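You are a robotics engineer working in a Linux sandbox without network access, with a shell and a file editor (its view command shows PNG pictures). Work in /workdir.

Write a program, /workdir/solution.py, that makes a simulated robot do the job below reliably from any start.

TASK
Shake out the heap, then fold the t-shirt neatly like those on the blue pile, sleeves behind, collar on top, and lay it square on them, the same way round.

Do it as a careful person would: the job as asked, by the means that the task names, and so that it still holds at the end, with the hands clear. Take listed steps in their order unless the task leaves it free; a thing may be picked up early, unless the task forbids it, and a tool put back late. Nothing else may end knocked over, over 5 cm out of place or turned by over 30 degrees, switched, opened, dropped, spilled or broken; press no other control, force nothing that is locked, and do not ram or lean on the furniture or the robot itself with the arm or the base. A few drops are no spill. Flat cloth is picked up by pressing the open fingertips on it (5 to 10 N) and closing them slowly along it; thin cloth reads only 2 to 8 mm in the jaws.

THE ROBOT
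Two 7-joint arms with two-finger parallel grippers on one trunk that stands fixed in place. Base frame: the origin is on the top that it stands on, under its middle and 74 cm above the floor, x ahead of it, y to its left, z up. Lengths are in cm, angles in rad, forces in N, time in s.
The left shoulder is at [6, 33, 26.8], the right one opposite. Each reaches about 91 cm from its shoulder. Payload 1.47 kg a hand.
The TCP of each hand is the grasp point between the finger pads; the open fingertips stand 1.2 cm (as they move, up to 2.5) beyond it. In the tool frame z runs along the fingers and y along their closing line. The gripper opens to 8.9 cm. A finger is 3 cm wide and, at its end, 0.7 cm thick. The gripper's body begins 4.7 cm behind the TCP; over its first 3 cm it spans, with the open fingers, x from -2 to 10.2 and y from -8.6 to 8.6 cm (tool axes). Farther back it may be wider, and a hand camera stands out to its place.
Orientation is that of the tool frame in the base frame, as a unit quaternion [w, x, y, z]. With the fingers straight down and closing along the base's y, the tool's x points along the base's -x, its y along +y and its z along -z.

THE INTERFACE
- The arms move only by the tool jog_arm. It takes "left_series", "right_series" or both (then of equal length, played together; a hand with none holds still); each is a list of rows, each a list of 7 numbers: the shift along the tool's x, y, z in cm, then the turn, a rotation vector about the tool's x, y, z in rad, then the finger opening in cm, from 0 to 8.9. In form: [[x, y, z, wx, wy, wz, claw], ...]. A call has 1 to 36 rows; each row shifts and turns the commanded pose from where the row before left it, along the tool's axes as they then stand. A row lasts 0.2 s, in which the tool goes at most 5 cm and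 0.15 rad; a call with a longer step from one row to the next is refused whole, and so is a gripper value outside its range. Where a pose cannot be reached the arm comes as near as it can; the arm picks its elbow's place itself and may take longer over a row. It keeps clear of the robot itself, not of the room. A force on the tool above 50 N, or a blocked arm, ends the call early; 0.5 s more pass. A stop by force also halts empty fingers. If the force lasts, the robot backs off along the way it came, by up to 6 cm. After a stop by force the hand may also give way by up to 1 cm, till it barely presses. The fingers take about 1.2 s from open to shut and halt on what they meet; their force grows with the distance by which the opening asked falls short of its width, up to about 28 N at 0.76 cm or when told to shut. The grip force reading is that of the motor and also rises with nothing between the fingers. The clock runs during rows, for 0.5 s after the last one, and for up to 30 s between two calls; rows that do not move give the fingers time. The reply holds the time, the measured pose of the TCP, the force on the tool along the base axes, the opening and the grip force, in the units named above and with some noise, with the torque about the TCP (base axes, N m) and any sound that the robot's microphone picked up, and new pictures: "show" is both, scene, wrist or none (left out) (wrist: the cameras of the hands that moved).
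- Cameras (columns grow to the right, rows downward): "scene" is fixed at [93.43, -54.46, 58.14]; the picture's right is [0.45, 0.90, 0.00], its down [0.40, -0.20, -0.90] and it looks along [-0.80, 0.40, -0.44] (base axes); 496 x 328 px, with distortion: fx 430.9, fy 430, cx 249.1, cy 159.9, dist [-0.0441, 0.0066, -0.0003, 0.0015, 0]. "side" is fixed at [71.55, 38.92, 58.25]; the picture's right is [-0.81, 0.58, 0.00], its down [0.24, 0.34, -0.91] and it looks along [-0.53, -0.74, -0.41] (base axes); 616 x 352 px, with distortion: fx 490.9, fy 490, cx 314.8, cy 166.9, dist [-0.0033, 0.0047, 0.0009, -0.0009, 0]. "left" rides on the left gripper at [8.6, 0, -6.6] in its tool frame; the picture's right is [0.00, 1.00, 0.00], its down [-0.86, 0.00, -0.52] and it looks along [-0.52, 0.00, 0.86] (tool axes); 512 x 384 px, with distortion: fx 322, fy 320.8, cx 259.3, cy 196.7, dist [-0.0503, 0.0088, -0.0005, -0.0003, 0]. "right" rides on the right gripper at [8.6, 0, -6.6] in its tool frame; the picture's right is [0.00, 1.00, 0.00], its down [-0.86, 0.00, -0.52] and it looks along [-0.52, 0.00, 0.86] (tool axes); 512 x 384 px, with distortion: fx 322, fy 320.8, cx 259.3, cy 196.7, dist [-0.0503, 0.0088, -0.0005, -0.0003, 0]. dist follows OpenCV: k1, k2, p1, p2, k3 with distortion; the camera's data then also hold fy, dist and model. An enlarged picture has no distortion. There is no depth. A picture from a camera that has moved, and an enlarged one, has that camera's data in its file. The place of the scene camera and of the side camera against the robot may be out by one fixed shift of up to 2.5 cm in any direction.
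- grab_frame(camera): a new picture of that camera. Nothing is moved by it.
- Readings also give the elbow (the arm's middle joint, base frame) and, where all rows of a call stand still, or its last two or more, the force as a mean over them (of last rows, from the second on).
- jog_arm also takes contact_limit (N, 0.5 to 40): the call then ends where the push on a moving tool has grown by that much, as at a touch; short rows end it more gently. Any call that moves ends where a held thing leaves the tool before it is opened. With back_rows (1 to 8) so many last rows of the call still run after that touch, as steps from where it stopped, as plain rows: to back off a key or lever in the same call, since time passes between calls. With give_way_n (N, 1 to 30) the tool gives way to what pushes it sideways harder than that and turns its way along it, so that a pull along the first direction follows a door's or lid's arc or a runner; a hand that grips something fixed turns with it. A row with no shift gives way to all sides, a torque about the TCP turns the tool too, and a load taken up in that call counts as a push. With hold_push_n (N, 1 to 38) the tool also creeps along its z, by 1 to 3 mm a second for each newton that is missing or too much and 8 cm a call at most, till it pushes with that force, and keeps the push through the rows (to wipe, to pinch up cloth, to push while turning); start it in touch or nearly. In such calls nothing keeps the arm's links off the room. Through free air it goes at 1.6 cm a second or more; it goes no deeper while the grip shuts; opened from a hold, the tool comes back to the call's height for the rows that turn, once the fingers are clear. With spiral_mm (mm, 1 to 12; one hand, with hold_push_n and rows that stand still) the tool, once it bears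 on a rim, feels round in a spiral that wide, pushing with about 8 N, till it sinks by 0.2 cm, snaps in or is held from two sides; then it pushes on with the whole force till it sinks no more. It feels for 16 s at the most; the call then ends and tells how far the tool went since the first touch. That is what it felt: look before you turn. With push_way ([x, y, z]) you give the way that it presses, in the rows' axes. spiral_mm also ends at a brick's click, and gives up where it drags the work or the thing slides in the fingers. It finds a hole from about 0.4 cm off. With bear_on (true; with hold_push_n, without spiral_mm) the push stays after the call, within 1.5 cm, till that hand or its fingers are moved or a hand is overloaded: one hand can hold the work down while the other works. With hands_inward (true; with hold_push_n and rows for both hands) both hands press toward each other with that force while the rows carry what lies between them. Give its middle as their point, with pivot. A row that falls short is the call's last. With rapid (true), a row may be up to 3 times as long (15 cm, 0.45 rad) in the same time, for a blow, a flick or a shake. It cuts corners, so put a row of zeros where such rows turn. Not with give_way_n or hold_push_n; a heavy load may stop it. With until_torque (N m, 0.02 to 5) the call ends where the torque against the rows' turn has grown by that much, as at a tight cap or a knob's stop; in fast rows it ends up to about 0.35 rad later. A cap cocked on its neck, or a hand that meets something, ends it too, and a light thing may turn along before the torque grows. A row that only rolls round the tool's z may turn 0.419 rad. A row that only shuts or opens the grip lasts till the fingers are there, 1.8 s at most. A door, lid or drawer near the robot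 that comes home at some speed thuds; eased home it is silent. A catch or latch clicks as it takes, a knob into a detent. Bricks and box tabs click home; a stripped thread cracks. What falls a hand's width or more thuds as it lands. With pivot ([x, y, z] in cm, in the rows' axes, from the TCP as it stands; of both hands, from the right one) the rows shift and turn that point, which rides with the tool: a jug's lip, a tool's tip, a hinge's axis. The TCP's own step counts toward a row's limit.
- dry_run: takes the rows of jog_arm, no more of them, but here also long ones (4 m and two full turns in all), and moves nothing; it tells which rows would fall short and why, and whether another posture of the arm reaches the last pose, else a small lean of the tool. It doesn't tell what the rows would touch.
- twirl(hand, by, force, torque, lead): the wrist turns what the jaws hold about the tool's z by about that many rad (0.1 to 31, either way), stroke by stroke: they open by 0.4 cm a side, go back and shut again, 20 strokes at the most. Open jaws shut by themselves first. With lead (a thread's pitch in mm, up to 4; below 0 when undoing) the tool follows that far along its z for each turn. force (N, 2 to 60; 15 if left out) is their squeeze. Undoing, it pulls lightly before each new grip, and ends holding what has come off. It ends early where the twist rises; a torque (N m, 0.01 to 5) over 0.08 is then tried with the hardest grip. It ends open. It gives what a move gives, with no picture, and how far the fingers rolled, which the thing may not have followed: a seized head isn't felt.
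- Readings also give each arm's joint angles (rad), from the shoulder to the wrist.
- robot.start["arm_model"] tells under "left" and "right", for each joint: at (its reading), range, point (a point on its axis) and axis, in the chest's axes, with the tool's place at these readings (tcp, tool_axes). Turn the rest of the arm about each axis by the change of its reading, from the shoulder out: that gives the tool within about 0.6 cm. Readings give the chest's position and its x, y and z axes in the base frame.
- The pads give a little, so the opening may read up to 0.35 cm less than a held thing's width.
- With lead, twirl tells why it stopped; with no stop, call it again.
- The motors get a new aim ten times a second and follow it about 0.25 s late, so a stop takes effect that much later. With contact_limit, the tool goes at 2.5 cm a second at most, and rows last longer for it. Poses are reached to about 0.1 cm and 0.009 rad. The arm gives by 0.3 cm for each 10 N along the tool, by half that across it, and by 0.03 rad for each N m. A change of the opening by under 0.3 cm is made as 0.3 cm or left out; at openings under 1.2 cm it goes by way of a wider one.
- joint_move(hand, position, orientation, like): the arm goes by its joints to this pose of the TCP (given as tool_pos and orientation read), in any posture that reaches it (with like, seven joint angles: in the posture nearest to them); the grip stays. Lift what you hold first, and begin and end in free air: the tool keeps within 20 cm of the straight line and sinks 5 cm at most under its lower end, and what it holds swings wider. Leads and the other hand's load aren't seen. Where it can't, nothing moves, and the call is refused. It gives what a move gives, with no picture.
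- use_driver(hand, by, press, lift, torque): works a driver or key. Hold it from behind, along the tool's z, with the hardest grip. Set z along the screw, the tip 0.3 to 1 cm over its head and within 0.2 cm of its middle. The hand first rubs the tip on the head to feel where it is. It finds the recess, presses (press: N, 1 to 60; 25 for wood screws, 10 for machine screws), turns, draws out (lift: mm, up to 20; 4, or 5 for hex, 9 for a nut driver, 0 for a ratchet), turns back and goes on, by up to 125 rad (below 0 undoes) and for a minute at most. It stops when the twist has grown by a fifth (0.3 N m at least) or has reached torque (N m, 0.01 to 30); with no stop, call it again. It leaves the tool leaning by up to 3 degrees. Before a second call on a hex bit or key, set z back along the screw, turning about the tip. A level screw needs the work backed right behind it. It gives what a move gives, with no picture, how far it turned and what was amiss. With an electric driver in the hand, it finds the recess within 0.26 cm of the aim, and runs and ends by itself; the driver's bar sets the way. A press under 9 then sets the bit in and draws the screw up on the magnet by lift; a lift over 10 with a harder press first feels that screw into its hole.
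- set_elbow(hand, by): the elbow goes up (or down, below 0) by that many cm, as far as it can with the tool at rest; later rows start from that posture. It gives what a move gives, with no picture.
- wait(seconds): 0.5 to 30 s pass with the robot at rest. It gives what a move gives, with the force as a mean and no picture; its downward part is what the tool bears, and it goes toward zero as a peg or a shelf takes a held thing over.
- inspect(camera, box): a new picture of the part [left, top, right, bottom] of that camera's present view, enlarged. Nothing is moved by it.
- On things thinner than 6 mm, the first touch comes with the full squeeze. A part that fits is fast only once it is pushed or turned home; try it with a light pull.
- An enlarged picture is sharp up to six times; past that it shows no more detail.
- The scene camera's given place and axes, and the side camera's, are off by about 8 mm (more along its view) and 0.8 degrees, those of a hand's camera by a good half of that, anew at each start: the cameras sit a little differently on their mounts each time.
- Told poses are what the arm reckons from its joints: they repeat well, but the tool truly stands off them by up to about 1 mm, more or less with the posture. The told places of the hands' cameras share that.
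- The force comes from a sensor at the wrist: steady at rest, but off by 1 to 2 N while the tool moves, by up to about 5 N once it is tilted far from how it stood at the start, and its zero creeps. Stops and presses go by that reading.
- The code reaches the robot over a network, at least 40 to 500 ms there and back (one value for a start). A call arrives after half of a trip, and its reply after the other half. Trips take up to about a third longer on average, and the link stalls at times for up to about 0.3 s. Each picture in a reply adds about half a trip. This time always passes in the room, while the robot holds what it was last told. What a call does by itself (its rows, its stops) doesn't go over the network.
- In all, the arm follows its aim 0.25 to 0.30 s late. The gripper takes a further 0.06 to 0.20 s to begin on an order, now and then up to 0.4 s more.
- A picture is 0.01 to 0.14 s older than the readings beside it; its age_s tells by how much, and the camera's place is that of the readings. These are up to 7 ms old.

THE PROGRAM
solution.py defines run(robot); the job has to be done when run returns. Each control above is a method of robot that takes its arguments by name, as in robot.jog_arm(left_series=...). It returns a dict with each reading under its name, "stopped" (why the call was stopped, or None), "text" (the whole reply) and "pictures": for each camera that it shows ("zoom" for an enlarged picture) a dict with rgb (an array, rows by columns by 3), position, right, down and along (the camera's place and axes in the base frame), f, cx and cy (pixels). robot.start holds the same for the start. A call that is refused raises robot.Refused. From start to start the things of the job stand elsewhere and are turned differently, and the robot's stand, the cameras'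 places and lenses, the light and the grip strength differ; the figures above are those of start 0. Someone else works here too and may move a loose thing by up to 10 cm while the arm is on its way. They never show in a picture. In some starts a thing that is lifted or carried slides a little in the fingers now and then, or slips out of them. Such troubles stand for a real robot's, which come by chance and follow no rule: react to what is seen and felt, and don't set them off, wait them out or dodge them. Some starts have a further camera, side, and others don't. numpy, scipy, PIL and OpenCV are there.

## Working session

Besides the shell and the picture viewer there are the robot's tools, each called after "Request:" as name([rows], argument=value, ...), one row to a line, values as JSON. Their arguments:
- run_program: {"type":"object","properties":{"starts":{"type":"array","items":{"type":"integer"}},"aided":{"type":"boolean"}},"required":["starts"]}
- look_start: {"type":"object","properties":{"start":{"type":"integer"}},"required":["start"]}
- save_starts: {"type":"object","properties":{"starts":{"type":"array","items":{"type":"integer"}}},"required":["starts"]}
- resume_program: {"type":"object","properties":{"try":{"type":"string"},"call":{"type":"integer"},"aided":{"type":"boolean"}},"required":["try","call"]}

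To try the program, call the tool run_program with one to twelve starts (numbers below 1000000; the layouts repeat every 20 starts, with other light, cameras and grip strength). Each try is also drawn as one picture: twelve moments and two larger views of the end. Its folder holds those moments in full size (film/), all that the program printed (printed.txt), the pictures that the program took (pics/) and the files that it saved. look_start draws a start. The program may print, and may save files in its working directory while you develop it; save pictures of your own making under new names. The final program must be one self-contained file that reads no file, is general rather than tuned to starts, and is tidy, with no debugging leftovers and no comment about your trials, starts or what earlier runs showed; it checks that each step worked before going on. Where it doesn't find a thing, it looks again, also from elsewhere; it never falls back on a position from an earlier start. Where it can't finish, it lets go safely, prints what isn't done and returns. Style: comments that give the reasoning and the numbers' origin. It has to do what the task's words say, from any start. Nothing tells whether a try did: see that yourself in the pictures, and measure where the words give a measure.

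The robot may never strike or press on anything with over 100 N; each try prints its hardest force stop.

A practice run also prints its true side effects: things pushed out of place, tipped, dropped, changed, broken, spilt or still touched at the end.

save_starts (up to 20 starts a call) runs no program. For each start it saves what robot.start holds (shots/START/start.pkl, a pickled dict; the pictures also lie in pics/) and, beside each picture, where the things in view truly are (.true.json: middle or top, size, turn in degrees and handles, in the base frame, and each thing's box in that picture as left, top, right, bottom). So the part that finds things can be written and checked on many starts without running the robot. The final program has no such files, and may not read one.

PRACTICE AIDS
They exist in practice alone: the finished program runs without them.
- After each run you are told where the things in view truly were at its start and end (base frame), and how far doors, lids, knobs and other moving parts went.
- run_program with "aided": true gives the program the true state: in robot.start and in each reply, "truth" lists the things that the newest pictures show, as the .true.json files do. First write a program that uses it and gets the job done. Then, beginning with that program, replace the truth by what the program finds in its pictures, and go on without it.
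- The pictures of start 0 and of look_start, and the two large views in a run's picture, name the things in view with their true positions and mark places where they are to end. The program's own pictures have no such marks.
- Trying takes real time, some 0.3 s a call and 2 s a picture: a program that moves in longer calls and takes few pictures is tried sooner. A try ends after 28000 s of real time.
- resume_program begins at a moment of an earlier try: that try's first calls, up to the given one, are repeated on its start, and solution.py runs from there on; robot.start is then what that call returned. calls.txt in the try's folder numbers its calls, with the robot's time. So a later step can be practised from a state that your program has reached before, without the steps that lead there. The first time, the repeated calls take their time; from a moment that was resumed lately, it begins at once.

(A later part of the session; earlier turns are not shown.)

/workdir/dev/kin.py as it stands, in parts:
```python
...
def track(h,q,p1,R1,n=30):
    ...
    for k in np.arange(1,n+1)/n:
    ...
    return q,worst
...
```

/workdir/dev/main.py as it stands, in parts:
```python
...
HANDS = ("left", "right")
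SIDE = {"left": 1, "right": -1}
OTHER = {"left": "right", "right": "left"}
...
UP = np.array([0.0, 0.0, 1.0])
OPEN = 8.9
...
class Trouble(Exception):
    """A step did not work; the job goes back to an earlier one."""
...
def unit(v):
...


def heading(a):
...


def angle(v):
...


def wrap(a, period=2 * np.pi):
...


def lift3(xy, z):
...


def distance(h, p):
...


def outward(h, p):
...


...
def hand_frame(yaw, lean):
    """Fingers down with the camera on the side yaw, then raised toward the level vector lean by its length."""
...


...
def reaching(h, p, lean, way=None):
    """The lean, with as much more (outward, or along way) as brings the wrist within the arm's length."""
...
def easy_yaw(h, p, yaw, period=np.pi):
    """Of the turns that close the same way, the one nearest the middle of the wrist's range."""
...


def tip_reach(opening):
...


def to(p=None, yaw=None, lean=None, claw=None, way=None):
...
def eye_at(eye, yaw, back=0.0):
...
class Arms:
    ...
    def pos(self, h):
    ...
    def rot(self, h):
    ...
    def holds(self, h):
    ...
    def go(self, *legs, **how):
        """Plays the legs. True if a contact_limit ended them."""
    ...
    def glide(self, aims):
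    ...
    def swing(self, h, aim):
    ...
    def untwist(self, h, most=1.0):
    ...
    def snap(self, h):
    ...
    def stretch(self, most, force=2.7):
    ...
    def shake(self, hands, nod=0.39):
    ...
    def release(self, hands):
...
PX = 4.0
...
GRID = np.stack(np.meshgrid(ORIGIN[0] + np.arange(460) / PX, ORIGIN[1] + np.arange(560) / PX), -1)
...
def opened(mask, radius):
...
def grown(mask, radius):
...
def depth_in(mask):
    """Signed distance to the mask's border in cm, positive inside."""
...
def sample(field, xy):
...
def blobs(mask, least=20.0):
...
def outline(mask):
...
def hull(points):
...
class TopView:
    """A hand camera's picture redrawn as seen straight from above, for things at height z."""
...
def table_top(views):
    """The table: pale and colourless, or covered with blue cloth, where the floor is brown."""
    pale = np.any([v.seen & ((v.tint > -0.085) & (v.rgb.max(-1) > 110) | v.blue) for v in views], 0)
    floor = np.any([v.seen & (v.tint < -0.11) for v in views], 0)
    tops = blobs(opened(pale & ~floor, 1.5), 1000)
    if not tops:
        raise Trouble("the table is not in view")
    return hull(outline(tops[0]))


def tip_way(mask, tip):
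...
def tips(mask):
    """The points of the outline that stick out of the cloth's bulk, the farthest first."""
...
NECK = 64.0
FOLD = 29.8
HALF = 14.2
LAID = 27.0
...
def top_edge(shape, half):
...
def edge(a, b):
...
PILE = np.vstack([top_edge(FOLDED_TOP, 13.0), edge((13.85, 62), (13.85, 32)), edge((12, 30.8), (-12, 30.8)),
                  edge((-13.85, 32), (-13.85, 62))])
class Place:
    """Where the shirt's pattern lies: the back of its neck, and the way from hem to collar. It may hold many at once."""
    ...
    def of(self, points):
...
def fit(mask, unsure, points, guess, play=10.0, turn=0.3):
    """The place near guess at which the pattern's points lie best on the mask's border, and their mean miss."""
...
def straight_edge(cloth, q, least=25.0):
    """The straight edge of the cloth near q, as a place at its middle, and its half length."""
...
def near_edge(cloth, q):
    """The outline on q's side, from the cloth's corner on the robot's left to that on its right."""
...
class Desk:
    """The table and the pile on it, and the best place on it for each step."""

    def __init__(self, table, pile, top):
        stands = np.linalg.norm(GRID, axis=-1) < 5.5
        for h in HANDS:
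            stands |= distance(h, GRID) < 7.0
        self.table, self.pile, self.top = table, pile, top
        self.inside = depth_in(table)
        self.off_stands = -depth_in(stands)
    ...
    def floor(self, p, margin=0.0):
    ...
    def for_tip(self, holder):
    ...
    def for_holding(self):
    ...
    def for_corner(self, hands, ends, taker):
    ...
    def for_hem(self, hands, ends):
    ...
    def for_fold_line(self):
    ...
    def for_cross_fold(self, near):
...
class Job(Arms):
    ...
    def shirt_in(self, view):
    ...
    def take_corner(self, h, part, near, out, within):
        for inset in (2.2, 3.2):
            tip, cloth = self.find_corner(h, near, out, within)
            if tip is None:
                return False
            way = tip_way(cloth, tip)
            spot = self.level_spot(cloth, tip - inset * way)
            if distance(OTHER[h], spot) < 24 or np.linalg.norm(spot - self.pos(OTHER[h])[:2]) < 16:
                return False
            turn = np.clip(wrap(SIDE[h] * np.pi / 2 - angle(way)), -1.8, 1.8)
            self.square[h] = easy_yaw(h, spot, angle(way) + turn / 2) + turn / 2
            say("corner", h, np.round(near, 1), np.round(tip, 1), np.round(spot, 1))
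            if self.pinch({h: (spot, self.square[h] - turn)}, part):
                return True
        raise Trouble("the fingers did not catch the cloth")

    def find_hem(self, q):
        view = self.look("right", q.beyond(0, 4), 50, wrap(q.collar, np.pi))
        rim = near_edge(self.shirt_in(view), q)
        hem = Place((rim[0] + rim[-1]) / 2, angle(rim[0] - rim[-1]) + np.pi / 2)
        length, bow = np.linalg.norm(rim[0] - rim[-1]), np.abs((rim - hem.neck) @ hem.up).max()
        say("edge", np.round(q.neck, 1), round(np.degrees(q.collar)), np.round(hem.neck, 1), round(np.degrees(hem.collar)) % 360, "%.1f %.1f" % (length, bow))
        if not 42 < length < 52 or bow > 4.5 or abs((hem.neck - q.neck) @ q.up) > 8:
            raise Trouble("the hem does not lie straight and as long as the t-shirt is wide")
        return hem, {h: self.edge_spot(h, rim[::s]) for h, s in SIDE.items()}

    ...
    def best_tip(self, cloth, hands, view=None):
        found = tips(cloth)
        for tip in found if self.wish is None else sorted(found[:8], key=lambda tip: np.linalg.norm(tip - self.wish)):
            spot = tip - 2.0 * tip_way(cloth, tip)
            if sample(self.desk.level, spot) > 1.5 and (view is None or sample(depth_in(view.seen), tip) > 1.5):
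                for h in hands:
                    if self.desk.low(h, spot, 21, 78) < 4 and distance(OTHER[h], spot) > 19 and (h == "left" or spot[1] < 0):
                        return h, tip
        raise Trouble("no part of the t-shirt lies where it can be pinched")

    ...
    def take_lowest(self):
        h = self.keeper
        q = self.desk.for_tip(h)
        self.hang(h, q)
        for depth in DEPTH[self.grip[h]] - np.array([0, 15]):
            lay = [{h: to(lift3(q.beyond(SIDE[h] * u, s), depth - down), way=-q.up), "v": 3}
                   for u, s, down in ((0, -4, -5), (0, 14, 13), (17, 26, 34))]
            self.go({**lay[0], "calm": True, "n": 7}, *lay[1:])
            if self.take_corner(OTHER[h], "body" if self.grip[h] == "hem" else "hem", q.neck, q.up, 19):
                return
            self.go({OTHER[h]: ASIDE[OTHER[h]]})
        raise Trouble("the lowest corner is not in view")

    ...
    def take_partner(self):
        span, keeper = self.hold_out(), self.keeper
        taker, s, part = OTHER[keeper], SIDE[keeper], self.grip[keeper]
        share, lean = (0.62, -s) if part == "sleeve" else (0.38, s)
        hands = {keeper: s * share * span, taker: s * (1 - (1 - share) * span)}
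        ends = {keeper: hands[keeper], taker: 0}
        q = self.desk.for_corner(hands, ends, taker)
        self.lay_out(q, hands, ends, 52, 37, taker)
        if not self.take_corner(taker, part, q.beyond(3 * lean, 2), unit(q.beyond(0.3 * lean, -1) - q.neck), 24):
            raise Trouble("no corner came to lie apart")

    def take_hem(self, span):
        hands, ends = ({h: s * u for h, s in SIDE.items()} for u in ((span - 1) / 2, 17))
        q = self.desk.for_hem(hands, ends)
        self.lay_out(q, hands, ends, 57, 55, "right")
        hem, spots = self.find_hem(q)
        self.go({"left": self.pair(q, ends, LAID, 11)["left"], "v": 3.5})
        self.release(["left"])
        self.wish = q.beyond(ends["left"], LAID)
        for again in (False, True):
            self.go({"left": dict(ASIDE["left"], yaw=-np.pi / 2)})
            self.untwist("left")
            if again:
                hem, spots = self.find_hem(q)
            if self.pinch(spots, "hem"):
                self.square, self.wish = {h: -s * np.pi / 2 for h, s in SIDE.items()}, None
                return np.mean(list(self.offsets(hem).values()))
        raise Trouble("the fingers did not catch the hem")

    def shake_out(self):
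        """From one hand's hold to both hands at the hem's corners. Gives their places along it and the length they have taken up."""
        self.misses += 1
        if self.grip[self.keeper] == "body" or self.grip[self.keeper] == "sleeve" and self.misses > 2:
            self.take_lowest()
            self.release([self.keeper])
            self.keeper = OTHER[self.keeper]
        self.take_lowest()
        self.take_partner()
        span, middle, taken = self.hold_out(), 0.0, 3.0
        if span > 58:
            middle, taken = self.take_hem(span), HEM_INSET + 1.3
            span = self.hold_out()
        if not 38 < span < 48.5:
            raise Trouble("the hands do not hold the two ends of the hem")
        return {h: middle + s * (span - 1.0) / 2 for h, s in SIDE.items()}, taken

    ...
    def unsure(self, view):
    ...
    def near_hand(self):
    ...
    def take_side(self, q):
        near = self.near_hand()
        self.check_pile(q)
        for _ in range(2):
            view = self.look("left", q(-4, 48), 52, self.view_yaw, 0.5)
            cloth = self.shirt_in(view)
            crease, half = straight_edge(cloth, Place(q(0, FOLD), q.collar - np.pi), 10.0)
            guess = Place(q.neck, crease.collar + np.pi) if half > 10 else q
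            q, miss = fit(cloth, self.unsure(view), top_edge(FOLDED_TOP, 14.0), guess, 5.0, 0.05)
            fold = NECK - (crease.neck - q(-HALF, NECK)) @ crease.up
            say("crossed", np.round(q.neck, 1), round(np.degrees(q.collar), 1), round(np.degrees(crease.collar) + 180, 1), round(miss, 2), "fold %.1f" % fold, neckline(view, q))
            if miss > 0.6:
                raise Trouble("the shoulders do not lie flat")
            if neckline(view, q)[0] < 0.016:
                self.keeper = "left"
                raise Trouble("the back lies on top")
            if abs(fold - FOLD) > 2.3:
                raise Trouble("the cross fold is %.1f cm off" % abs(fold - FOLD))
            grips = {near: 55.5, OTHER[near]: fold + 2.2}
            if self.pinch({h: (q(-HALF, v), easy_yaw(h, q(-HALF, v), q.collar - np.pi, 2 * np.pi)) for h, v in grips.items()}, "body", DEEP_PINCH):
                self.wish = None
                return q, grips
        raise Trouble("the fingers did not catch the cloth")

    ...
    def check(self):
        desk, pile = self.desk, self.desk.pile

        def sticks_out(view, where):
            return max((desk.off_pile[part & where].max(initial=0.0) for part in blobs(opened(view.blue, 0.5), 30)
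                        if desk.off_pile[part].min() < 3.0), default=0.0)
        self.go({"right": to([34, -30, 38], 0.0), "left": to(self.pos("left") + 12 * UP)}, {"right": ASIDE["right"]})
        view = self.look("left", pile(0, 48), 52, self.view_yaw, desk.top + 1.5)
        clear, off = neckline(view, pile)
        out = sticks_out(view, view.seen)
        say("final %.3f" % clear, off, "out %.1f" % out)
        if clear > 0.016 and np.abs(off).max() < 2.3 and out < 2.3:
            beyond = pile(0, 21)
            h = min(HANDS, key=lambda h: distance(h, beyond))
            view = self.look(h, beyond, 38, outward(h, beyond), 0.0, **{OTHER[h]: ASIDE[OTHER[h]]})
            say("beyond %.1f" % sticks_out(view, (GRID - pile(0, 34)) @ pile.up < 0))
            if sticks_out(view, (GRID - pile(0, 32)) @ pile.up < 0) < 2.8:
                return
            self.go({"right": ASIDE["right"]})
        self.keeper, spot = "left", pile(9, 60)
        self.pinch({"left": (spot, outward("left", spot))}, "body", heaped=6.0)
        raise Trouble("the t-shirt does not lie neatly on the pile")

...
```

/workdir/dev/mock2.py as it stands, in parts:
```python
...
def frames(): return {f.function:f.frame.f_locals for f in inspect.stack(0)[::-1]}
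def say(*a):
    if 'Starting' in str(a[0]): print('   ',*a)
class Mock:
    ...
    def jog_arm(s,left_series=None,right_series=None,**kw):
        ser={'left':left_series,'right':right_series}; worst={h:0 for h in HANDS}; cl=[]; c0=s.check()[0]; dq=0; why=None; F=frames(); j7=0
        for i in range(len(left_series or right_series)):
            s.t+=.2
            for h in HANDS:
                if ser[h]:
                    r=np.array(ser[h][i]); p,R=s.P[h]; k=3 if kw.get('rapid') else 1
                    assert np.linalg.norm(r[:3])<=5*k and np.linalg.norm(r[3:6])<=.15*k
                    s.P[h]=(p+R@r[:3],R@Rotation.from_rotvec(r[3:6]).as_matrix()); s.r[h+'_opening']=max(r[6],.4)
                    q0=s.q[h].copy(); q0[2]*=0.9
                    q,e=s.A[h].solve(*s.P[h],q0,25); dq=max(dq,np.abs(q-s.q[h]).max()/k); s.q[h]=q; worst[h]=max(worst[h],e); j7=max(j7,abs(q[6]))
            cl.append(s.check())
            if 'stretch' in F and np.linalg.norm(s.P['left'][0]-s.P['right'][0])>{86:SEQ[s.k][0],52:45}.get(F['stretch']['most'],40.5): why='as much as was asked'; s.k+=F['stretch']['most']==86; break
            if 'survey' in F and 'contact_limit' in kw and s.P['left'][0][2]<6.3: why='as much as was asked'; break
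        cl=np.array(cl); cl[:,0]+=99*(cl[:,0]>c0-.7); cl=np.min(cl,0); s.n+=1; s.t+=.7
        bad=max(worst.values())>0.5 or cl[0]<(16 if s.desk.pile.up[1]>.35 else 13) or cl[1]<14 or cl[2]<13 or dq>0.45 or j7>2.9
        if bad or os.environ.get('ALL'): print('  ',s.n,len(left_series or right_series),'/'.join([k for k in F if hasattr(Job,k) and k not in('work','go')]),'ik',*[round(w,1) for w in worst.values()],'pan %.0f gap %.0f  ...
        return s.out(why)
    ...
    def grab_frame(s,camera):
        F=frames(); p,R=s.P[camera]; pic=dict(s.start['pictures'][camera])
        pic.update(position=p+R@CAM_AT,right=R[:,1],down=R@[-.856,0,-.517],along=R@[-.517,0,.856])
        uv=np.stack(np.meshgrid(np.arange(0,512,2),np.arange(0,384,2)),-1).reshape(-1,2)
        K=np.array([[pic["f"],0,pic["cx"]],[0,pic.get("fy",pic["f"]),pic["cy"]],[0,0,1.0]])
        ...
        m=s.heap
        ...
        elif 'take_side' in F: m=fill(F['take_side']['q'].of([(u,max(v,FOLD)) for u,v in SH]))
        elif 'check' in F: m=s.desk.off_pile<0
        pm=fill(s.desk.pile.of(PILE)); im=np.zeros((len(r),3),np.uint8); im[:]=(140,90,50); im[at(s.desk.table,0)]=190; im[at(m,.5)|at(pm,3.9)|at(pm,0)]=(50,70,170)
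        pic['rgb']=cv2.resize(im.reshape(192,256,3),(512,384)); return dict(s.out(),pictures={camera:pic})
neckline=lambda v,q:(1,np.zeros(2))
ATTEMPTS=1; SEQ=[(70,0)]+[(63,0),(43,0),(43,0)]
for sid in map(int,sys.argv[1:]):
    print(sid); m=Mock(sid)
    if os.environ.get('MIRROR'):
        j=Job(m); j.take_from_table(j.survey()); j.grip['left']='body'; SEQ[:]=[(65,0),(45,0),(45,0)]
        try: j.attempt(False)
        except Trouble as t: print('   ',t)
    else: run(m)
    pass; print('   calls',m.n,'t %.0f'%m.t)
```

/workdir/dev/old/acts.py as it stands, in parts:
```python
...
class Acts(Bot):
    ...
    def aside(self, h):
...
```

```bash
cd /workdir/dev; cat > m/4_job.py <<'E'


# ---------------------------------------------------------------------------------------------------- The job

# A pinch gathers as much cloth as the fingers are open. The small one takes little of a corner; the deep one makes
# a pleat high enough to reach through the four layers of the crossed t-shirt.
PINCH, DEEP_PINCH = 4.5, 7.0
# The hem is pinched this far in from its edge, so that both fingers stand on it.
HEM_INSET = 3.2
# How far the lowest point hangs under each kind of hold: the pattern's longest way from there.
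DEPTH = {"sleeve": 77.0, "hem": 68.0, "body": 62.0}
# Two sets of views, each of which takes in the table, and a place for each hand out of the other's way.
LOOKOUTS = [{"right": eye_at([44, -30, 66], 0.0), "left": eye_at([44, 12, 62], 1.2)},
            {"right": eye_at([48, -24, 64], 0.4), "left": eye_at([50, 16, 60], 0.9)}]
ASIDE = {"right": eye_at([40, -52, 52], 0.3), "left": to([52, 22, 36], 0.0, claw=OPEN)}
# The job takes about 280 s in one go. No new attempt begins after three times that, or after this many.
PATIENCE, ATTEMPTS = 850.0, 10


class Job(Arms):
    def __init__(self, robot):
        super().__init__(robot)
        self.desk = None
        self.lookouts = list(LOOKOUTS)
        self.view_yaw = 0.0     # the left hand's turn for looking at the pile
        self.keeper = "left"    # the hand that holds on if a step fails, or that is to pick up next
        self.grip = {}          # what each hand holds, as a key of DEPTH
        self.square = {}        # each hand's yaw at which its hold lies untwisted between the hands
        self.wish = None        # where the sleeve lies that belongs in the keeper, if that is known
        self.crossed = False    # the keeper holds a corner that belongs in the other hand
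        self.misses = 0         # how often the shaking out has begun from the present hold
        self.on_pile = False

    # Looking

    def look(self, h, at, height, yaw=None, z=0.3, **other):
        """A view from above at. Near its shoulder the left hand turns aside from the lamp, and the right one stays
        36 out and looks back. The other hand may be given an aim for the same time."""
        if yaw is None:
            yaw = outward(h, at)
            if h == "left":
                yaw = max(yaw, 1.3 - 0.09 * max(0.0, distance(h, at) - 48))
        ahead = max(0.0, 36.0 - distance(h, at)) * (h == "right")
        self.go({h: eye_at(lift3(at + ahead * heading(yaw), height), yaw, np.arctan2(ahead, height)), **other})
        self.untwist(h)
        return TopView(self.snap(h), z)

    def overview(self):
        for h, aim in self.lookouts[0].items():
            self.swing(h, aim)
        if min(self.claw.values()) < 8.5:
            self.go({h: to(claw=OPEN) for h in HANDS})
        return [TopView(self.snap(h), 1.5) for h in HANDS]

    def not_found(self, what):
        """The next attempt looks from elsewhere."""
        self.lookouts.reverse()
        raise Trouble(what + " is not in view")

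    def feel(self, at):
        """The height of what lies at this point, by a light touch; there is no depth in the pictures."""
        self.go({"left": to(lift3(at, 12), claw=PINCH)})
        self.go({"left": to(lift3(at, 2.5)), "v": 0.5}, contact_limit=2.5)
        height = self.pos("left")[2] - tip_reach(PINCH)
        self.go({"left": to(self.pos("left") + 9 * UP)})
        return height

    def survey(self):
        """Finds the table and the pile: of the blue things on the table, the one with a folded t-shirt's outline.
        The collar's two peaks tell its ends apart. Gives the overview."""
        views = self.overview()
        table = table_top(views)
        if table is None:
            self.not_found("the table")
        found = []
        for mask in blobs((views[0].blue | views[1].blue) & grown(table, 8.0), 600):
            long_way = np.linalg.eigh(np.cov(GRID[mask].T))[1][:, 1]
            for up in (long_way, -long_way):
                guess = Place(GRID[mask].mean(0) + 16 * up, angle(up))
                found.append(fit(mask, np.zeros_like(mask), PILE, guess, 5.0, 0.5))
        if not found:
            self.not_found("the pile")
        pile = min(found, key=lambda f: f[1])[0]
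        self.view_yaw = outward("left", pile(0, 48)) + 1.4
        pic = self.look("left", pile(0, 48), 52, self.view_yaw).pic
        top = self.feel(pile(0, 48))
        view = TopView(pic, top)
        pile, miss = min((fit(view.blue, ~view.seen, PILE, guess, 4.0, 0.15) for guess in
                          (pile, Place(pile(0, 32), pile.collar + np.pi))), key=lambda f: f[1])
        if top < 1.0 or miss > 1.2:
            self.not_found("the pile")
        self.desk = Desk(table, pile, top)
        print("The pile lies at (%.1f, %.1f), %.1f high, its collar toward %.1f degrees."
              % (*pile(0, 49), top, np.degrees(pile.collar) % 360))
        return views

    # Taking hold

    def pinch(self, spots, part, wide=PINCH, heaped=1.4):
        """Presses with 6 N and shuts slowly; spots maps hands to (place, yaw). True if each of them then holds cloth.
        The fingers come down fast to what may be heaped on the pile, then by touch to just over the face beneath."""
        reach = tip_reach(wide)
        above, layers = self.desk.top + reach + heaped, 0.6 + 0.16 * (wide - PINCH)
        self.go({h: to(lift3(p, above + 9), yaw, claw=wide) for h, (p, yaw) in spots.items()},
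                {**{h: to(lift3(p, above)) for h, (p, _) in spots.items()}, "v": 3})
        self.go({**{h: to(lift3(p, self.desk.floor(p) + reach + layers)) for h, (p, _) in spots.items()}, "v": 0.5},
                contact_limit=6)
        self.go(*[{h: to(claw=opening) for h in spots} for opening in (6.1, 5.2, 4.4, 3.6, 2.8, 2.0, 1.3, 0.0)
                  if opening < wide - 0.5], hold_push_n=6)
        self.grip.update({h: part for h in spots})
        if all(map(self.holds, spots)):
            return True
        self.release(list(spots))
        return False

    def level_spot(self, cloth, wish):
        """The point of the cloth nearest to wish where both fingers, 3 either side, stand at one height."""
        good = GRID[(depth_in(cloth) > 1.2) & (self.desk.level > 3.5)]
        far = np.linalg.norm(good - wish, axis=1)
        if not len(good) or far.min() > 8:
            raise Trouble("there is no level place to pinch the cloth")
        return good[np.argmin(far)]

    def best_tip(self, cloth, hands, view=None):
        """The first tip that one of these hands can pinch: the longest, or that nearest to the wish. A tip at the
        picture's border is none. The right hand keeps to its own side, as the left one waits on the other."""
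        found = tips(cloth)
        for tip in found if self.wish is None else sorted(found[:8], key=lambda tip: np.linalg.norm(tip - self.wish)):
            spot = tip - 2.0 * tip_way(cloth, tip)
            if sample(self.desk.level, spot) < 1.5 or view is not None and sample(depth_in(view.seen), tip) < 1.5:
                continue
            for h in hands:
                if self.desk.low(h, spot, 21, 78) < 4 and distance(OTHER[h], spot) > 19 and (h == "left" or spot[1] < 0):
                    return h, tip
        raise Trouble("no part of the t-shirt lies where it can be pinched")

    def find_heap(self, views):
        cloth = blobs(np.any([self.desk.shirt_in(view) for view in views], 0) & grown(self.desk.table, 4.0), 60)
        if not cloth:
            # It may have fallen on the pile, where its colour does not tell it apart; the pile then is higher.
            self.go({"right": ASIDE["right"]})
            self.on_pile = self.feel(self.desk.pile(0, 48)) > self.desk.top + 0.6
            self.not_found("the t-shirt")
        return cloth[0]

    def take_from_table(self, views):
        """Picks a tip from afar, looks again from close by, and pinches it."""
        cloth = self.find_heap(views)
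        h, tip = self.best_tip(cloth, (self.keeper, OTHER[self.keeper]))
        self.go({OTHER[h]: ASIDE[OTHER[h]]})
        view = self.look(h, 0.6 * tip + 0.4 * GRID[cloth].mean(0), 52, z=1.2)
        cloth = self.find_heap([view])
        _, tip = self.best_tip(cloth, [h], view)
        way = tip_way(cloth, tip)
        spot = self.level_spot(cloth, tip - 2.0 * way)
        # The fingers close across the tip, as far as the wrist turns; at full stretch it does not turn at all.
        turn = np.clip(wrap(angle(way) - outward(h, spot)), -2.4, 2.4) * (distance(h, spot) < 72)
        if not self.pinch({h: (spot, outward(h, spot) + turn)}, "sleeve"):
            raise Trouble("the fingers did not catch the cloth")
        self.crossed = h != self.keeper and self.wish is not None and np.linalg.norm(tip - self.wish) < 15
        self.keeper, self.wish, self.misses = h, None, 0
        self.go({h: to(lift3((spot + GRID[cloth].mean(0)) / 2, 25))})

    def take_from_pile(self):
        """Takes back a t-shirt that does not lie well: by its shoulder, or else wherever it lies."""
        self.go({"right": ASIDE["right"]})
        self.keeper, self.on_pile, self.crossed, self.misses = "left", False, False, 0
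        spots = self.desk.pile.of([(9, 55), (0, 46), (-8, 55), (0, 37)])
        if not any(self.pinch({"left": (p, outward("left", p))}, "body", heaped=6.0) for p in spots):
            raise Trouble("the fingers did not catch the cloth")
        self.go({"left": to(self.pos("left") + 20 * UP)})

    def find_corner(self, h, near, out, within):
        """The cloth's farthest point along out, if it lies within that reach of near; the second look is from
        higher up. The left hand looks from its own side, because the right arm holds the cloth close by."""
        for height in (46, 56):
            view = self.look(h, near + (0, 8 * (h == "left")), height, z=0.7)
            cloth = self.desk.shirt_in(view)
            points = GRID[cloth & (np.linalg.norm(GRID - near, axis=-1) < within)]
            if len(points) < 100:
                continue
            tip = points[np.argmax(points @ out)]
            if np.linalg.norm(tip - near) < within - 1 and sample(depth_in(view.seen), tip) > 1.5:
                return tip, cloth
        return None, None

    def take_corner(self, h, part, near, out, within):
        """Pinches that corner, a second time farther in if need be. False if there is none to take."""
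        for inset in (2.2, 3.2):
            tip, cloth = self.find_corner(h, near, out, within)
            if tip is None:
                return False
            way = tip_way(cloth, tip)
            spot = self.level_spot(cloth, tip - inset * way)
            if distance(OTHER[h], spot) < 24 or np.linalg.norm(spot - self.pos(OTHER[h])[:2]) < 16:
                return False
            # The corner will be turned to point away from the other hand; that turn is centred in the wrist's range.
            turn = np.clip(wrap(SIDE[h] * np.pi / 2 - angle(way)), -1.8, 1.8)
            self.square[h] = easy_yaw(h, spot, angle(way) + turn / 2) + turn / 2
            if self.pinch({h: (spot, self.square[h] - turn)}, part):
                return True
        raise Trouble("the fingers did not catch the cloth")

    # Shaking out

    def pair(self, q, hands, s, z):
        """Aims for the hands at s along the track q; hands maps each to its place to the left of it."""
        return {h: to(lift3(q.beyond(u, s), z), self.square[h] + wrap(q.collar - np.pi), way=q.up)
                for h, u in hands.items()}

    def offsets(self, q):
        return {h: (self.pos(h)[:2] - q.neck) @ (q.beyond(1, 0) - q.neck) for h in HANDS}

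    def take_lowest(self):
        """The keeper lifts the t-shirt clear, shakes it and lays it down lowest corner first; the other hand takes
        that. If no corner shows, the cloth hung shorter than its hold suggests, and is laid again from lower."""
        h, part = self.keeper, self.grip[self.keeper]
        q = self.desk.for_tip(h)
        at, way = q.beyond(0, -2), -q.up
        yaw = outward(h, at) + wrap(angle(way) - outward(h, at)) / 2
        self.go({OTHER[h]: ASIDE[OTHER[h]], h: to(lift3(at, max(self.pos(h)[2], 55)), yaw, way=way)},
                {h: to(lift3(at, DEPTH["sleeve"] + 11), way=way)})
        self.square[h] = -SIDE[h] * np.pi / 2
        self.shake([h], nod=0.0)
        for depth in DEPTH[part] - np.array([0, 15]):
            # Down as fast as along, so the cloth neither heaps nor drags; then aside, to make room for the other hand.
            lay = [{h: to(lift3(q.beyond(SIDE[h] * u, s), depth - down), way=way), "v": 3}
                   for u, s, down in ((0, -4, -5), (0, 14, 13), (17, 26, 34))]
            self.go({**lay[0], "calm": True, "n": 7}, *lay[1:])
            if self.take_corner(OTHER[h], "body" if part == "hem" else "hem", q.neck, q.up, 19):
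                return
            self.go({OTHER[h]: ASIDE[OTHER[h]]})
        raise Trouble("the lowest corner is not in view")

    def hold_out(self):
        """Lifts the t-shirt clear in both hands, draws it taut and shakes it. The span tells what they hold: 40 to 46
        for the hem, 47 to 57 for one side, 62 to 69 for both sleeves, and up to 80 for the diagonal."""
        self.go({h: to(lift3(self.pos(h), 20)) for h in HANDS if self.pos(h)[2] < 20},
                self.pair(self.desk.for_holding(), {h: 18 * s for h, s in SIDE.items()}, 0, NECK + 4))
        # 2.7 N is more than the t-shirt weighs, and more than the sensor is off by in motion.
        span = self.stretch(86, 2.7)
        print("The hands hold the t-shirt %.1f apart." % span)
        self.shake(HANDS)
        return span

    def lay_out(self, q, hands, ends, most, least, dropping):
        """Lays down what hangs between most and least under both hands, and lets go with one. Till all of it touches
        the way is steep, so that its lowest part lands near the track's start however deep it hangs."""
        steep = (most - least) / 3.5
        last = self.pair(q, ends, LAID - 2, max(least - 23, 18))
        last[dropping] = self.pair(q, ends, LAID, 11)[dropping]
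        self.glide(self.pair(q, hands, -steep, most + 4))
        self.go({**self.pair(q, hands, -steep, most + 1), "v": 3}, {**self.pair(q, hands, 0, least + 1), "v": 3},
                {**self.pair(q, hands, 16, least - 14), "v": 3.5}, {**last, "v": 3.5})
        self.keeper = OTHER[dropping]
        self.release([dropping])

    def take_partner(self, same_hand=False):
        """From a hold across the diagonal, takes the other sleeve to a sleeve, or the hem's other end to one of its
        ends: as a rule with the other hand. By the pattern that sleeve hangs 62 % of the span from the first, and
        that end 38 %; each hangs 37 to 52 deep and points a little away from the nearer hand."""
        span = self.hold_out()
        if self.grip[self.keeper] == "hem" and span > 68.5:
            # Only a sleeve's end is so far from the hem's.
            self.grip[OTHER[self.keeper]] = "sleeve"
        first = max(HANDS, key=lambda h: DEPTH[self.grip[h]])
        s, part, taker = SIDE[first], self.grip[first], first if same_hand else OTHER[first]
        share, slant = (0.62, -s) if part == "sleeve" else (0.38, s)
        hands = {first: s * share * span, OTHER[first]: s * (1 - (1 - share) * span)}
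        ends = {**hands, taker: 0}
        q = self.desk.for_corner(hands, ends, taker)
        self.lay_out(q, hands, ends, 52, 37, taker)
        if not self.take_corner(taker, part, q.beyond(3 * slant, 2), unit(q.beyond(0.3 * slant, -1) - q.neck), 24):
            raise Trouble("no corner came to lie apart")

    def find_hem(self, q):
        """The hem's place and a spot to pinch near each end. It is 48 long when flat, and bows a little when laid."""
        view = self.look("right", q.beyond(0, 4), 50, wrap(q.collar, np.pi))
        rim = near_edge(self.desk.shirt_in(view), q)
        hem = Place((rim[0] + rim[-1]) / 2, angle(rim[0] - rim[-1]) + np.pi / 2)
        length, bow = np.linalg.norm(rim[0] - rim[-1]), np.abs((rim - hem.neck) @ hem.up).max()
        if not 42 < length < 52 or bow > 4.5 or abs((hem.neck - q.neck) @ q.up) > 8:
            raise Trouble("the hem does not lie straight and as long as the t-shirt is wide")
        return hem, {h: self.edge_spot(h, rim[::s]) for h, s in SIDE.items()}

    def edge_spot(self, h, rim):
        """The first place along the rim, from a finger's width off its corner, with bare table under both fingers."""
        for i in range(int(2.5 * PX), int(12 * PX)):
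            along = angle(rim[i + int(5 * PX)] - rim[i - int(1.5 * PX)])
            spot = rim[i] + HEM_INSET * heading(along + SIDE[h] * np.pi / 2)
            if sample(self.desk.free, spot) > 3.0 and distance(h, spot) > 19:
                return spot, along
        raise Trouble("there is no level place to pinch the hem")

    def take_hem(self, span):
        """From both sleeves, under which the hem hangs level at 56, to the hem's ends. The left hand holds on till
        the hem has been seen to lie well. Gives how far the hands' middle is to the left of the hem's."""
        hands, ends = ({h: s * u for h, s in SIDE.items()} for u in ((span - 1) / 2, 17))
        q = self.desk.for_hem(hands, ends)
        self.lay_out(q, hands, ends, 57, 55, "right")
        hem, spots = self.find_hem(q)
        self.go({"left": self.pair(q, ends, LAID, 11)["left"], "v": 3.5})
        self.release(["left"])
        self.wish = q.beyond(ends["left"], LAID)
        for again in (False, True):
            self.go({"left": dict(ASIDE["left"], yaw=-np.pi / 2)})
            self.untwist("left")
            if again:
                hem, spots = self.find_hem(q)
            if self.pinch(spots, "hem"):
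                self.square, self.wish, self.misses = {h: -s * np.pi / 2 for h, s in SIDE.items()}, None, 0
                return np.mean(list(self.offsets(hem).values()))
        raise Trouble("the fingers did not catch the hem")

    def pass_on(self):
        self.release([self.keeper])
        self.keeper, self.misses = OTHER[self.keeper], 1

    def shake_out(self):
        """From the keeper's hold to both hands at the hem's ends. Gives their places along it, and the length of the
        t-shirt that is taken up in them."""
        self.misses += 1
        if self.crossed:
            # From the wrong sleeve the t-shirt would end face down, so this hand changes to the other one.
            self.take_lowest()
            self.take_partner(same_hand=True)
            self.crossed = False
            self.pass_on()
        elif self.grip[self.keeper] == "body" or self.misses > 2:
            # Whatever is held, the lowest point is a corner.
            self.take_lowest()
            self.pass_on()
        self.take_lowest()
        self.take_partner()
        span, middle, taken = self.hold_out(), 0.0, 3.0
        if span > 58:
            # The pleat's crest lies 1.3 beyond the spot, toward the collar, once the cloth hangs from it.
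            middle, taken = self.take_hem(span), HEM_INSET + 1.3
            span = self.hold_out()
        if not 38 < span < 48.5:
            raise Trouble("the hands do not hold the two ends of the hem")
        return {h: middle + s * (span - 1.0) / 2 for h, s in SIDE.items()}, taken

    # Folding

    def take_fold_line(self, hands, taken):
        """Lays the t-shirt down, collar toward the robot, and pinches it near both ends of the cross fold's line.
        That line is measured off from the hands. The table is too short for the whole length: the shoulders may
        lie in folds and the hem beyond the edge, so one hand always holds on. Gives the track."""
        q = self.desk.for_fold_line()
        end = {h: dict(aim, p=lift3(aim["p"], self.desk.floor(aim["p"], 10.0) + 4.5))
               for h, aim in self.pair(q, hands, NECK - taken, 0).items()}
        self.glide(self.pair(q, hands, 16, NECK + 6))
        self.go({**self.pair(q, hands, 20, 36), "v": 3}, {**self.pair(q, hands, 48, self.desk.top + 6), "v": 3},
                {**end, "v": 2})
        spots = {}
        for h, s in SIDE.items():
            held = self.pos(h) + tip_reach(0.0) * self.rot(h)[:, 2]
            # 0.3 of the length goes into the cloth's rise to the fingertips.
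            along = (q.neck - held[:2]) @ q.up - (FOLD - taken - 0.3)
            line = [q.beyond(s * u, along) for u in np.arange(20.5, 14, -0.5)]
            line = [p for p in line if sample(self.desk.level, p) > 3.0]
            if not line:
                raise Trouble("there is no level place to pinch the fold's line")
            spots[h] = (line[0], wrap(q.collar, np.pi) - s * np.pi / 2)
        for h in sorted(HANDS, key=lambda h: -sample(self.desk.inside, self.pos(h))):
            # A taut hem can stay hooked on an open finger. So the hand leaves toward the cloth's middle, which
            # slackens it both ways, and with its fingers pointing there.
            slack = unit(q.beyond(-SIDE[h], -1) - q.neck)
            back = self.pos(h) + lift3(4 * slack, 0.0)
            self.go({h: to(back, claw=4.0), "n": 3}, {"n": 2},
                    {h: to(back + lift3(8 * slack, 10.0), lean=0.6 * slack), "v": 3}, {"n": 2})
            if not any(self.pinch({h: spots[h]}, "body") for _ in range(2)):
                raise Trouble("the fingers did not catch the fold's line")
        return q

    def cross_fold(self, lying):
        """Lifts the fold's line, so that both halves hang side by side, shakes them smooth and lays them down with
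        the collar's half on top. Gives where the t-shirt should then lie."""
        q = self.desk.for_cross_fold()
        hands = self.offsets(lying)
        self.go({**self.pair(lying, hands, NECK - FOLD, 16), "v": 3}, self.pair(lying, hands, 22, 54))
        more = self.stretch(self.span() + 4, 1.5) - (hands["left"] - hands["right"]) - 0.6
        self.shake(HANDS)
        hands = {h: u + SIDE[h] * more / 2 for h, u in hands.items()}
        end = {h: dict(aim, p=lift3(aim["p"], self.desk.floor(aim["p"], 4.0) + 3.4))
               for h, aim in self.pair(q, hands, NECK - FOLD, 0).items()}
        # The collar hangs 36 deep. From there on the hands go along as fast as down.
        self.glide(self.pair(q, hands, -3, 41))
        self.go({**self.pair(q, hands, -3, 36), "v": 2}, {**self.pair(q, hands, 2, 31), "v": 2},
                {**self.pair(q, hands, 28, self.desk.top + 4), "v": 3})
        self.go({**end, "v": 0.5}, contact_limit=6)
        # Should it not lie well, the right hand begins again with the sleeve on its side.
        self.keeper, self.wish = "right", q(-34, 54)
        self.release(HANDS)
        return q

    def find_pile_again(self, q):
        """Someone may have moved the pile. The t-shirt at q hides part of it, so a shift under 2 is not believed."""
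        desk = self.desk
        view = self.look("left", desk.pile(0, 48), 52, self.view_yaw, desk.top, right=ASIDE["right"])
        shirt = grown(hull(q.of([(u, v) for u in (-37, 37) for v in (FOLD - 4, 68)])), 1.0)
        pile, _ = fit(view.blue, shirt | grown(~view.seen, 1.0), PILE, desk.pile, 11.0, 0.3)
        if np.linalg.norm(pile.of(PILE) - desk.pile.of(PILE), axis=1).max() > 2.0:
            print("The pile has been moved to (%.1f, %.1f)." % tuple(pile(0, 49)))
            self.desk = Desk(desk.table, pile, desk.top)

    def take_side(self, q):
        """Checks the cross fold, and pinches the line of the outer side fold at both ends: under the shoulder, where
        the hem lies beneath too, and by the cross fold. Gives where the t-shirt lies, and each hand's v."""
        near = self.desk.near_hand()
        for _ in range(2):
            view = self.look("left", q(-4, 48), 52, self.view_yaw, 0.5)
            cloth = self.desk.shirt_in(view)
            crease, half = straight_edge(cloth, Place(q(0, FOLD), q.collar - np.pi))
            # The long crease gives the turn better than the collar does, so the fit may leave it by little.
            guess = Place(q.neck, crease.collar + np.pi) if half > 10 else q
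            q, miss = fit(cloth, self.desk.unsure(view), top_edge(14.0), guess, 5.0, 0.05)
            fold = NECK - (crease.neck - q(-HALF, NECK)) @ crease.up
            print("The cross fold lies %.1f from the hem; the shoulders are %.2f off their line." % (fold, miss))
            if miss > 0.6:
                raise Trouble("the shoulders do not lie flat")
            if neckline(view, q) is None:
                self.keeper = "left"
                raise Trouble("the back lies on top")
            # The task allows 2.5; the rest is for the picture's error.
            if abs(fold - FOLD) > 2.0:
                raise Trouble("the cross fold is not where the pile has it")
            grips = {near: 55.5, OTHER[near]: fold + 2.2}
            spots = {h: (q(-HALF, v), easy_yaw(h, q(-HALF, v), q.collar - np.pi, 2 * np.pi)) for h, v in grips.items()}
            if self.pinch(spots, "body", DEEP_PINCH):
                self.wish = None
                return q, grips
        raise Trouble("the fingers did not catch the cloth")

    def lay_on_pile(self, lying, grips):
        """Makes both side folds in one lay. Under the pinched line hang the near sleeve, and before it the body with
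        the far sleeve. That sleeve and 10 cm of the body are laid toward the pile's far edge; there the hands turn
        back, and the rest of the body comes to lie over both sleeves."""
        near, pile, top = self.desk.near_hand(), self.desk.pile, self.desk.top
        # An error in the cross fold is shared between both ends.
        shift = (FOLD + 3.2 - grips[OTHER[near]]) / 2

        def line(q, u, z, leans=(0.0, 0.0), v=4.5):
            """Both hands' fingertips on the line u of q at height z, 0.3 outward each to keep it taut."""
            leg = {"v": v}
            for h, least in zip(HANDS, leans):
                at = lift3(q(u, grips[h] + (q is pile) * shift + (0.3 if h == near else -0.3)), z)
                yaw, lean = wrap(q.collar - np.pi), reaching(h, at + 2 * UP, least * q.across, q.across)
                leg[h] = to(at - tip_reach(0.0) * hand_frame(yaw, lean)[:, 2], yaw, lean, way=q.across)
            return leg

        # Leaning keeps the right wrist low and behind, out of the left arm's way.
        under = (0.0, 0.6 * (near == "right"))
        self.go(line(lying, -12, 9.5, v=2.5), line(lying, 0, 32, v=3.5), line(lying, 0, 54.5),
                line(pile, -6.3, top + 49.5, under, 3.5), {"n": 6})
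        # The far sleeve's end hangs 45.3 under the fingertips, and the far fold's line 25. The hanging cloth touches
        # down about 3 behind the hands. They end 2.7 inside the near edge, which the opening pleat then reaches.
        self.go(line(pile, -6.3, top + 45.3, under, 2), line(pile, 17.9, top + 25.0, (0.2, 1.2), 3), {"n": 2},
                line(pile, -4.6, top + 4.4, (0.7, 0.7), 3), line(pile, -11.5, top + 0.9, (0.7, 0.7), 2))
        self.on_pile = True
        # The fingers open only a little and slide off along themselves, so as not to lift the edge.
        back = {h: self.pos(h) - 6 * self.rot(h)[:, 2] for h in HANDS}
        self.go({h: to(claw=2.5) for h in HANDS}, {**{h: to(back[h], lean=self.lean(h)) for h in HANDS}, "v": 1.5},
                {h: to(back[h] + 14 * UP, lean=self.lean(h)) for h in HANDS})
        self.go({"right": to([34, -30, 38], 0.0), "left": to(self.pos("left") + 12 * UP)}, {"right": ASIDE["right"]})

    def lies_neatly(self):
        """Whether the neckline is on top where the pile has its own, and no cloth is far outside the pile's top
        face. That face lies 0.4 inside the folds, which is added to the 2.5 of the task, less 0.2 for errors."""
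        desk, pile = self.desk, self.desk.pile

        def sticks_out(view, where):
            parts = [part for part in blobs(opened(view.blue, 0.5), 30) if desk.off_pile[part].min() < 3.0]
            return max((desk.off_pile[part & where].max(initial=0.0) for part in parts), default=0.0)

        view = self.look("left", pile(0, 48), 52, self.view_yaw, desk.top + 1.5)
        off, out = neckline(view, pile), sticks_out(view, view.seen)
        if off is None or np.abs(off).max() > 2.3 or out > 2.7:
            return False
        # What hangs over the table's edge behind the pile shows only from beyond it.
        beyond = pile(0, 21)
        h = min(HANDS, key=lambda h: distance(h, beyond))
        view = self.look(h, beyond, 38, outward(h, beyond), 0.0, **{OTHER[h]: ASIDE[OTHER[h]]})
        out = max(out, sticks_out(view, (GRID - pile(0, 32)) @ pile.up < 0))
        self.go({h: ASIDE[h]})
        print("The collar lies %.1f across and %.1f along from the pile's; the edges are within %.1f." % (*off, out))
        return out <= 2.7

    # The whole

    def settle(self):
        """Leaves one hand holding at most: the keeper, if it still does. Free hands go aside."""
        if not self.holds(self.keeper) and self.holds(OTHER[self.keeper]):
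            self.keeper = OTHER[self.keeper]
        free = [h for h in HANDS if h != self.keeper or not self.holds(h)]
        low = [h for h in free if self.claw[h] == 0.0 or self.pos(h)[2] < 20]
        if low:
            self.release(low)
        self.go({h: ASIDE[h] for h in free})
        for h in free:
            self.untwist(h)

    def attempt(self):
        if self.desk is None:
            self.take_from_table(self.survey())
        elif self.on_pile and not self.holds(self.keeper):
            if self.lies_neatly():
                return
            self.take_from_pile()
        elif not self.holds(self.keeper):
            self.take_from_table(self.overview())
        self.on_pile = False
        crossed = self.cross_fold(self.take_fold_line(*self.shake_out()))
        self.find_pile_again(crossed)
        self.lay_on_pile(*self.take_side(crossed))
        if not self.lies_neatly():
            raise Trouble("the t-shirt does not lie neatly on the pile")

    def let_go(self):
        """Lowers what is held onto the table where that has most room, and clears the hands."""
        self.settle()
        h = self.keeper
        if self.holds(h):
            room = self.desk.free - self.desk.low(h, GRID, 28, 62)
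            spot = GRID.reshape(-1, 2)[np.argmax(room)]
            self.go({h: to(lift3(spot, 60), outward(h, spot))}, {h: to(lift3(spot, 18)), "v": 2.5})
            self.release([h])
            self.go({h: ASIDE[h]})


def run(robot):
    job = Job(robot)
    for number in range(ATTEMPTS):
        try:
            if number:
                job.settle()
            job.attempt()
            print("Done: the t-shirt lies folded on the pile.")
            return
        except Trouble as trouble:
            print("At %.0f s this went wrong: %s." % (job.last["t"], trouble))
        if job.last["t"] > PATIENCE:
            break
    try:
        job.let_go()
    except Trouble as trouble:
        print("The hands open where they are: %s." % trouble)
        robot.jog_arm(**{h + "_series": [[0, 0, 0, 0, 0, 0, OPEN]] for h in HANDS})
    print("Not done: the t-shirt is %s." % ("on the pile, but not neatly" if job.on_pile else "not folded and piled"))
E
cat > tail.py <<'E'


import time, traceback, builtins, os
_w0 = time.time(); _job = [None]
def say(*a):
    j = _job[0]; r = j.last
    with open("log.txt", "a") as f:
        builtins.print("[t %.1f w %.0f]" % (r["t"], time.time() - _w0), *a, "|", *["%s %s o%.2f" % (h[0], np.round(j.pos(h)).astype(int).tolist(), r[h + "_opening"]) for h in HANDS], "q3", *[round(r[h + "_joint angles"][2], 1) for h in HANDS], file=f)
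def print(*a):
    s = " ".join(map(str, a))
    for x, y in (("The hands hold the t-shirt", "span"), (" apart.", ""), ("this went wrong", "Starting again"), ("The cross fold lies", "crossed"), ("from the hem; the shoulders are", "miss"), (" off their line.", ""), ("The collar lies", "collar"), ("from the pile's; the edges are within", "out")):
        s = s.replace(x, y)
    if s.startswith("The pile lies"):
        d = _job[0].desk; return say("pile", np.round(d.pile(0, 49), 1), round(np.degrees(d.pile.collar) - 90, 1), round(d.top, 2))
    say(s)
_init = Job.__init__
def _in(self, robot):
    _job[0] = self; _init(self, robot)
Job.__init__ = _in
def _snap(self, h):
    r = self.robot.grab_frame(camera=h)
    for t in r.get("truth", []):
        if t["name"] == "blue t-shirt":
            say("T", h[0], t["own_corners"], t["neck"], t["lies_open"], t["top_z"])
    return r["pictures"][h]
Arms.snap = _snap
_pinch = Job.pinch
def _pn(self, spots, part, *a, **k):
    out = _pinch(self, spots, part, *a, **k); say("pinched", part, *["%s %.2f" % (h[0], self.last[h + "_opening"]) for h in spots]); return out
Job.pinch = _pn
_neck = neckline
def neckline(view, q):
    out = _neck(view, q)
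    if q is _job[0].desk.pile: say("final", out)
    return out
_go = Arms.go
def _capped(self, *a, **k):
    if self.last["t"] > CAP: raise RuntimeError("dev time cap")
    return _go(self, *a, **k)
Arms.go = _capped
CAP = 340
_run = run
def run(robot):
    try:
        _run(robot)
    except Exception:
        say("CRASH", "cap" if _job[0].last["t"] > CAP else traceback.format_exc()[-700:])
E
./mk tail.py; python3 - <<'E'
import re
s=open('/workdir/dev/mock2.py').read()
s=s.replace("def say(*a):\n    if 'Starting' in str(a[0]): print('   ',*a)","import builtins\ndef print(*a):\n    if not str(a[0]).startswith('The '): builtins.print(*a)")
s=s.replace("if 'survey' in F and 'contact_limit' in kw","if 'feel' in F and 'contact_limit' in kw").replace("elif 'check' in F:","elif 'lies_neatly' in F:")
s=s.replace("neckline=lambda v,q:(1,np.zeros(2))","neckline=lambda v,q:np.zeros(2)")
s=s[:s.index("ATTEMPTS=1;")]+'''ATTEMPTS=1
for sid in map(int,sys.argv[1:]):
    print(sid); m=Mock(sid); SEQ=[(70,0),(63,0),(43,0),(43,0)]; mode=os.environ.get('M','')
    if not mode: run(m)
    else:
      j=Job(m)
      try:
        V=j.survey()
        if mode=='pile': j.on_pile=True; j.take_from_pile(); SEQ=[(65,0),(43,0)]
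        elif mode=='look': j.lookouts.reverse(); j.settle(); V=j.overview(); print('seen',[round(float((j.desk.table&(GRID[...,0]>15)&~(a[0].seen|a[1].seen)).sum()/16)) for a in (V,m.V)]); continue
        else:
            j.keeper='right' if 'R' in mode else 'left'; j.go({OTHER[j.keeper]:ASIDE[OTHER[j.keeper]]}); p=np.array([35,-28.]); j.pinch({j.keeper:(p,outward(j.keeper,p))},'hem' if 'H' in mode else 'sleeve'); j.go({j.keeper:to([38,-20,25])})
            if 'X' in mode: j.crossed=True; SEQ=[(70,0)]+SEQ
            if 'H' in mode: SEQ=[(65,0),(43,0)]
            if 'G' in mode: j.let_go(); print(j.pos(j.keeper)); continue
        j.settle(); j.attempt()
      except Trouble as t: print('   ',t)
    print('   calls',m.n,'t %.0f'%m.t)
'''
s=s.replace("bad=max(worst.values())>0.5 or cl[0]<(16 if s.desk.pile.up[1]>.35 else 13)","bad=max(worst.values())>0.5 or cl[0]<(13 if s.desk.pile.up[1]>.35 else 10.5)")
open('/workdir/dev/mock2.py','w').write(s)
E
for M in "" pile look R RX LX LH RH RG LG; do echo "=== $M"; M=$M python3 mock2.py 14 0 2 8 2>&1 | cut -c1-170 > /tmp/mock_$M.txt & done; wait; for M in "" pile look R RX LX LH RH RG LG; do echo "=== $M"; cat /tmp/mock_$M.txt; done; awk 'length>120' main.py | wc -l
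```

```text
=== 
=== pile
=== look
=== R
=== RX
=== LX
=== LH
=== RH
=== RG
=== LG
=== 
14
Done: the t-shirt lies folded on the pile.
   calls 72 t 226
0
Done: the t-shirt lies folded on the pile.
   calls 72 t 226
2
Done: the t-shirt lies folded on the pile.
   calls 72 t 224
8
Done: the t-shirt lies folded on the pile.
   calls 72 t 226
=== pile
14
   30 27 attempt/shake_out/take_partner/lay_out/call ik 0.0 0.0 pan 12 gap 15 pole 22 dq 0.20 j7 2.3 [ 56 -15  11] [ 60 -40  18]
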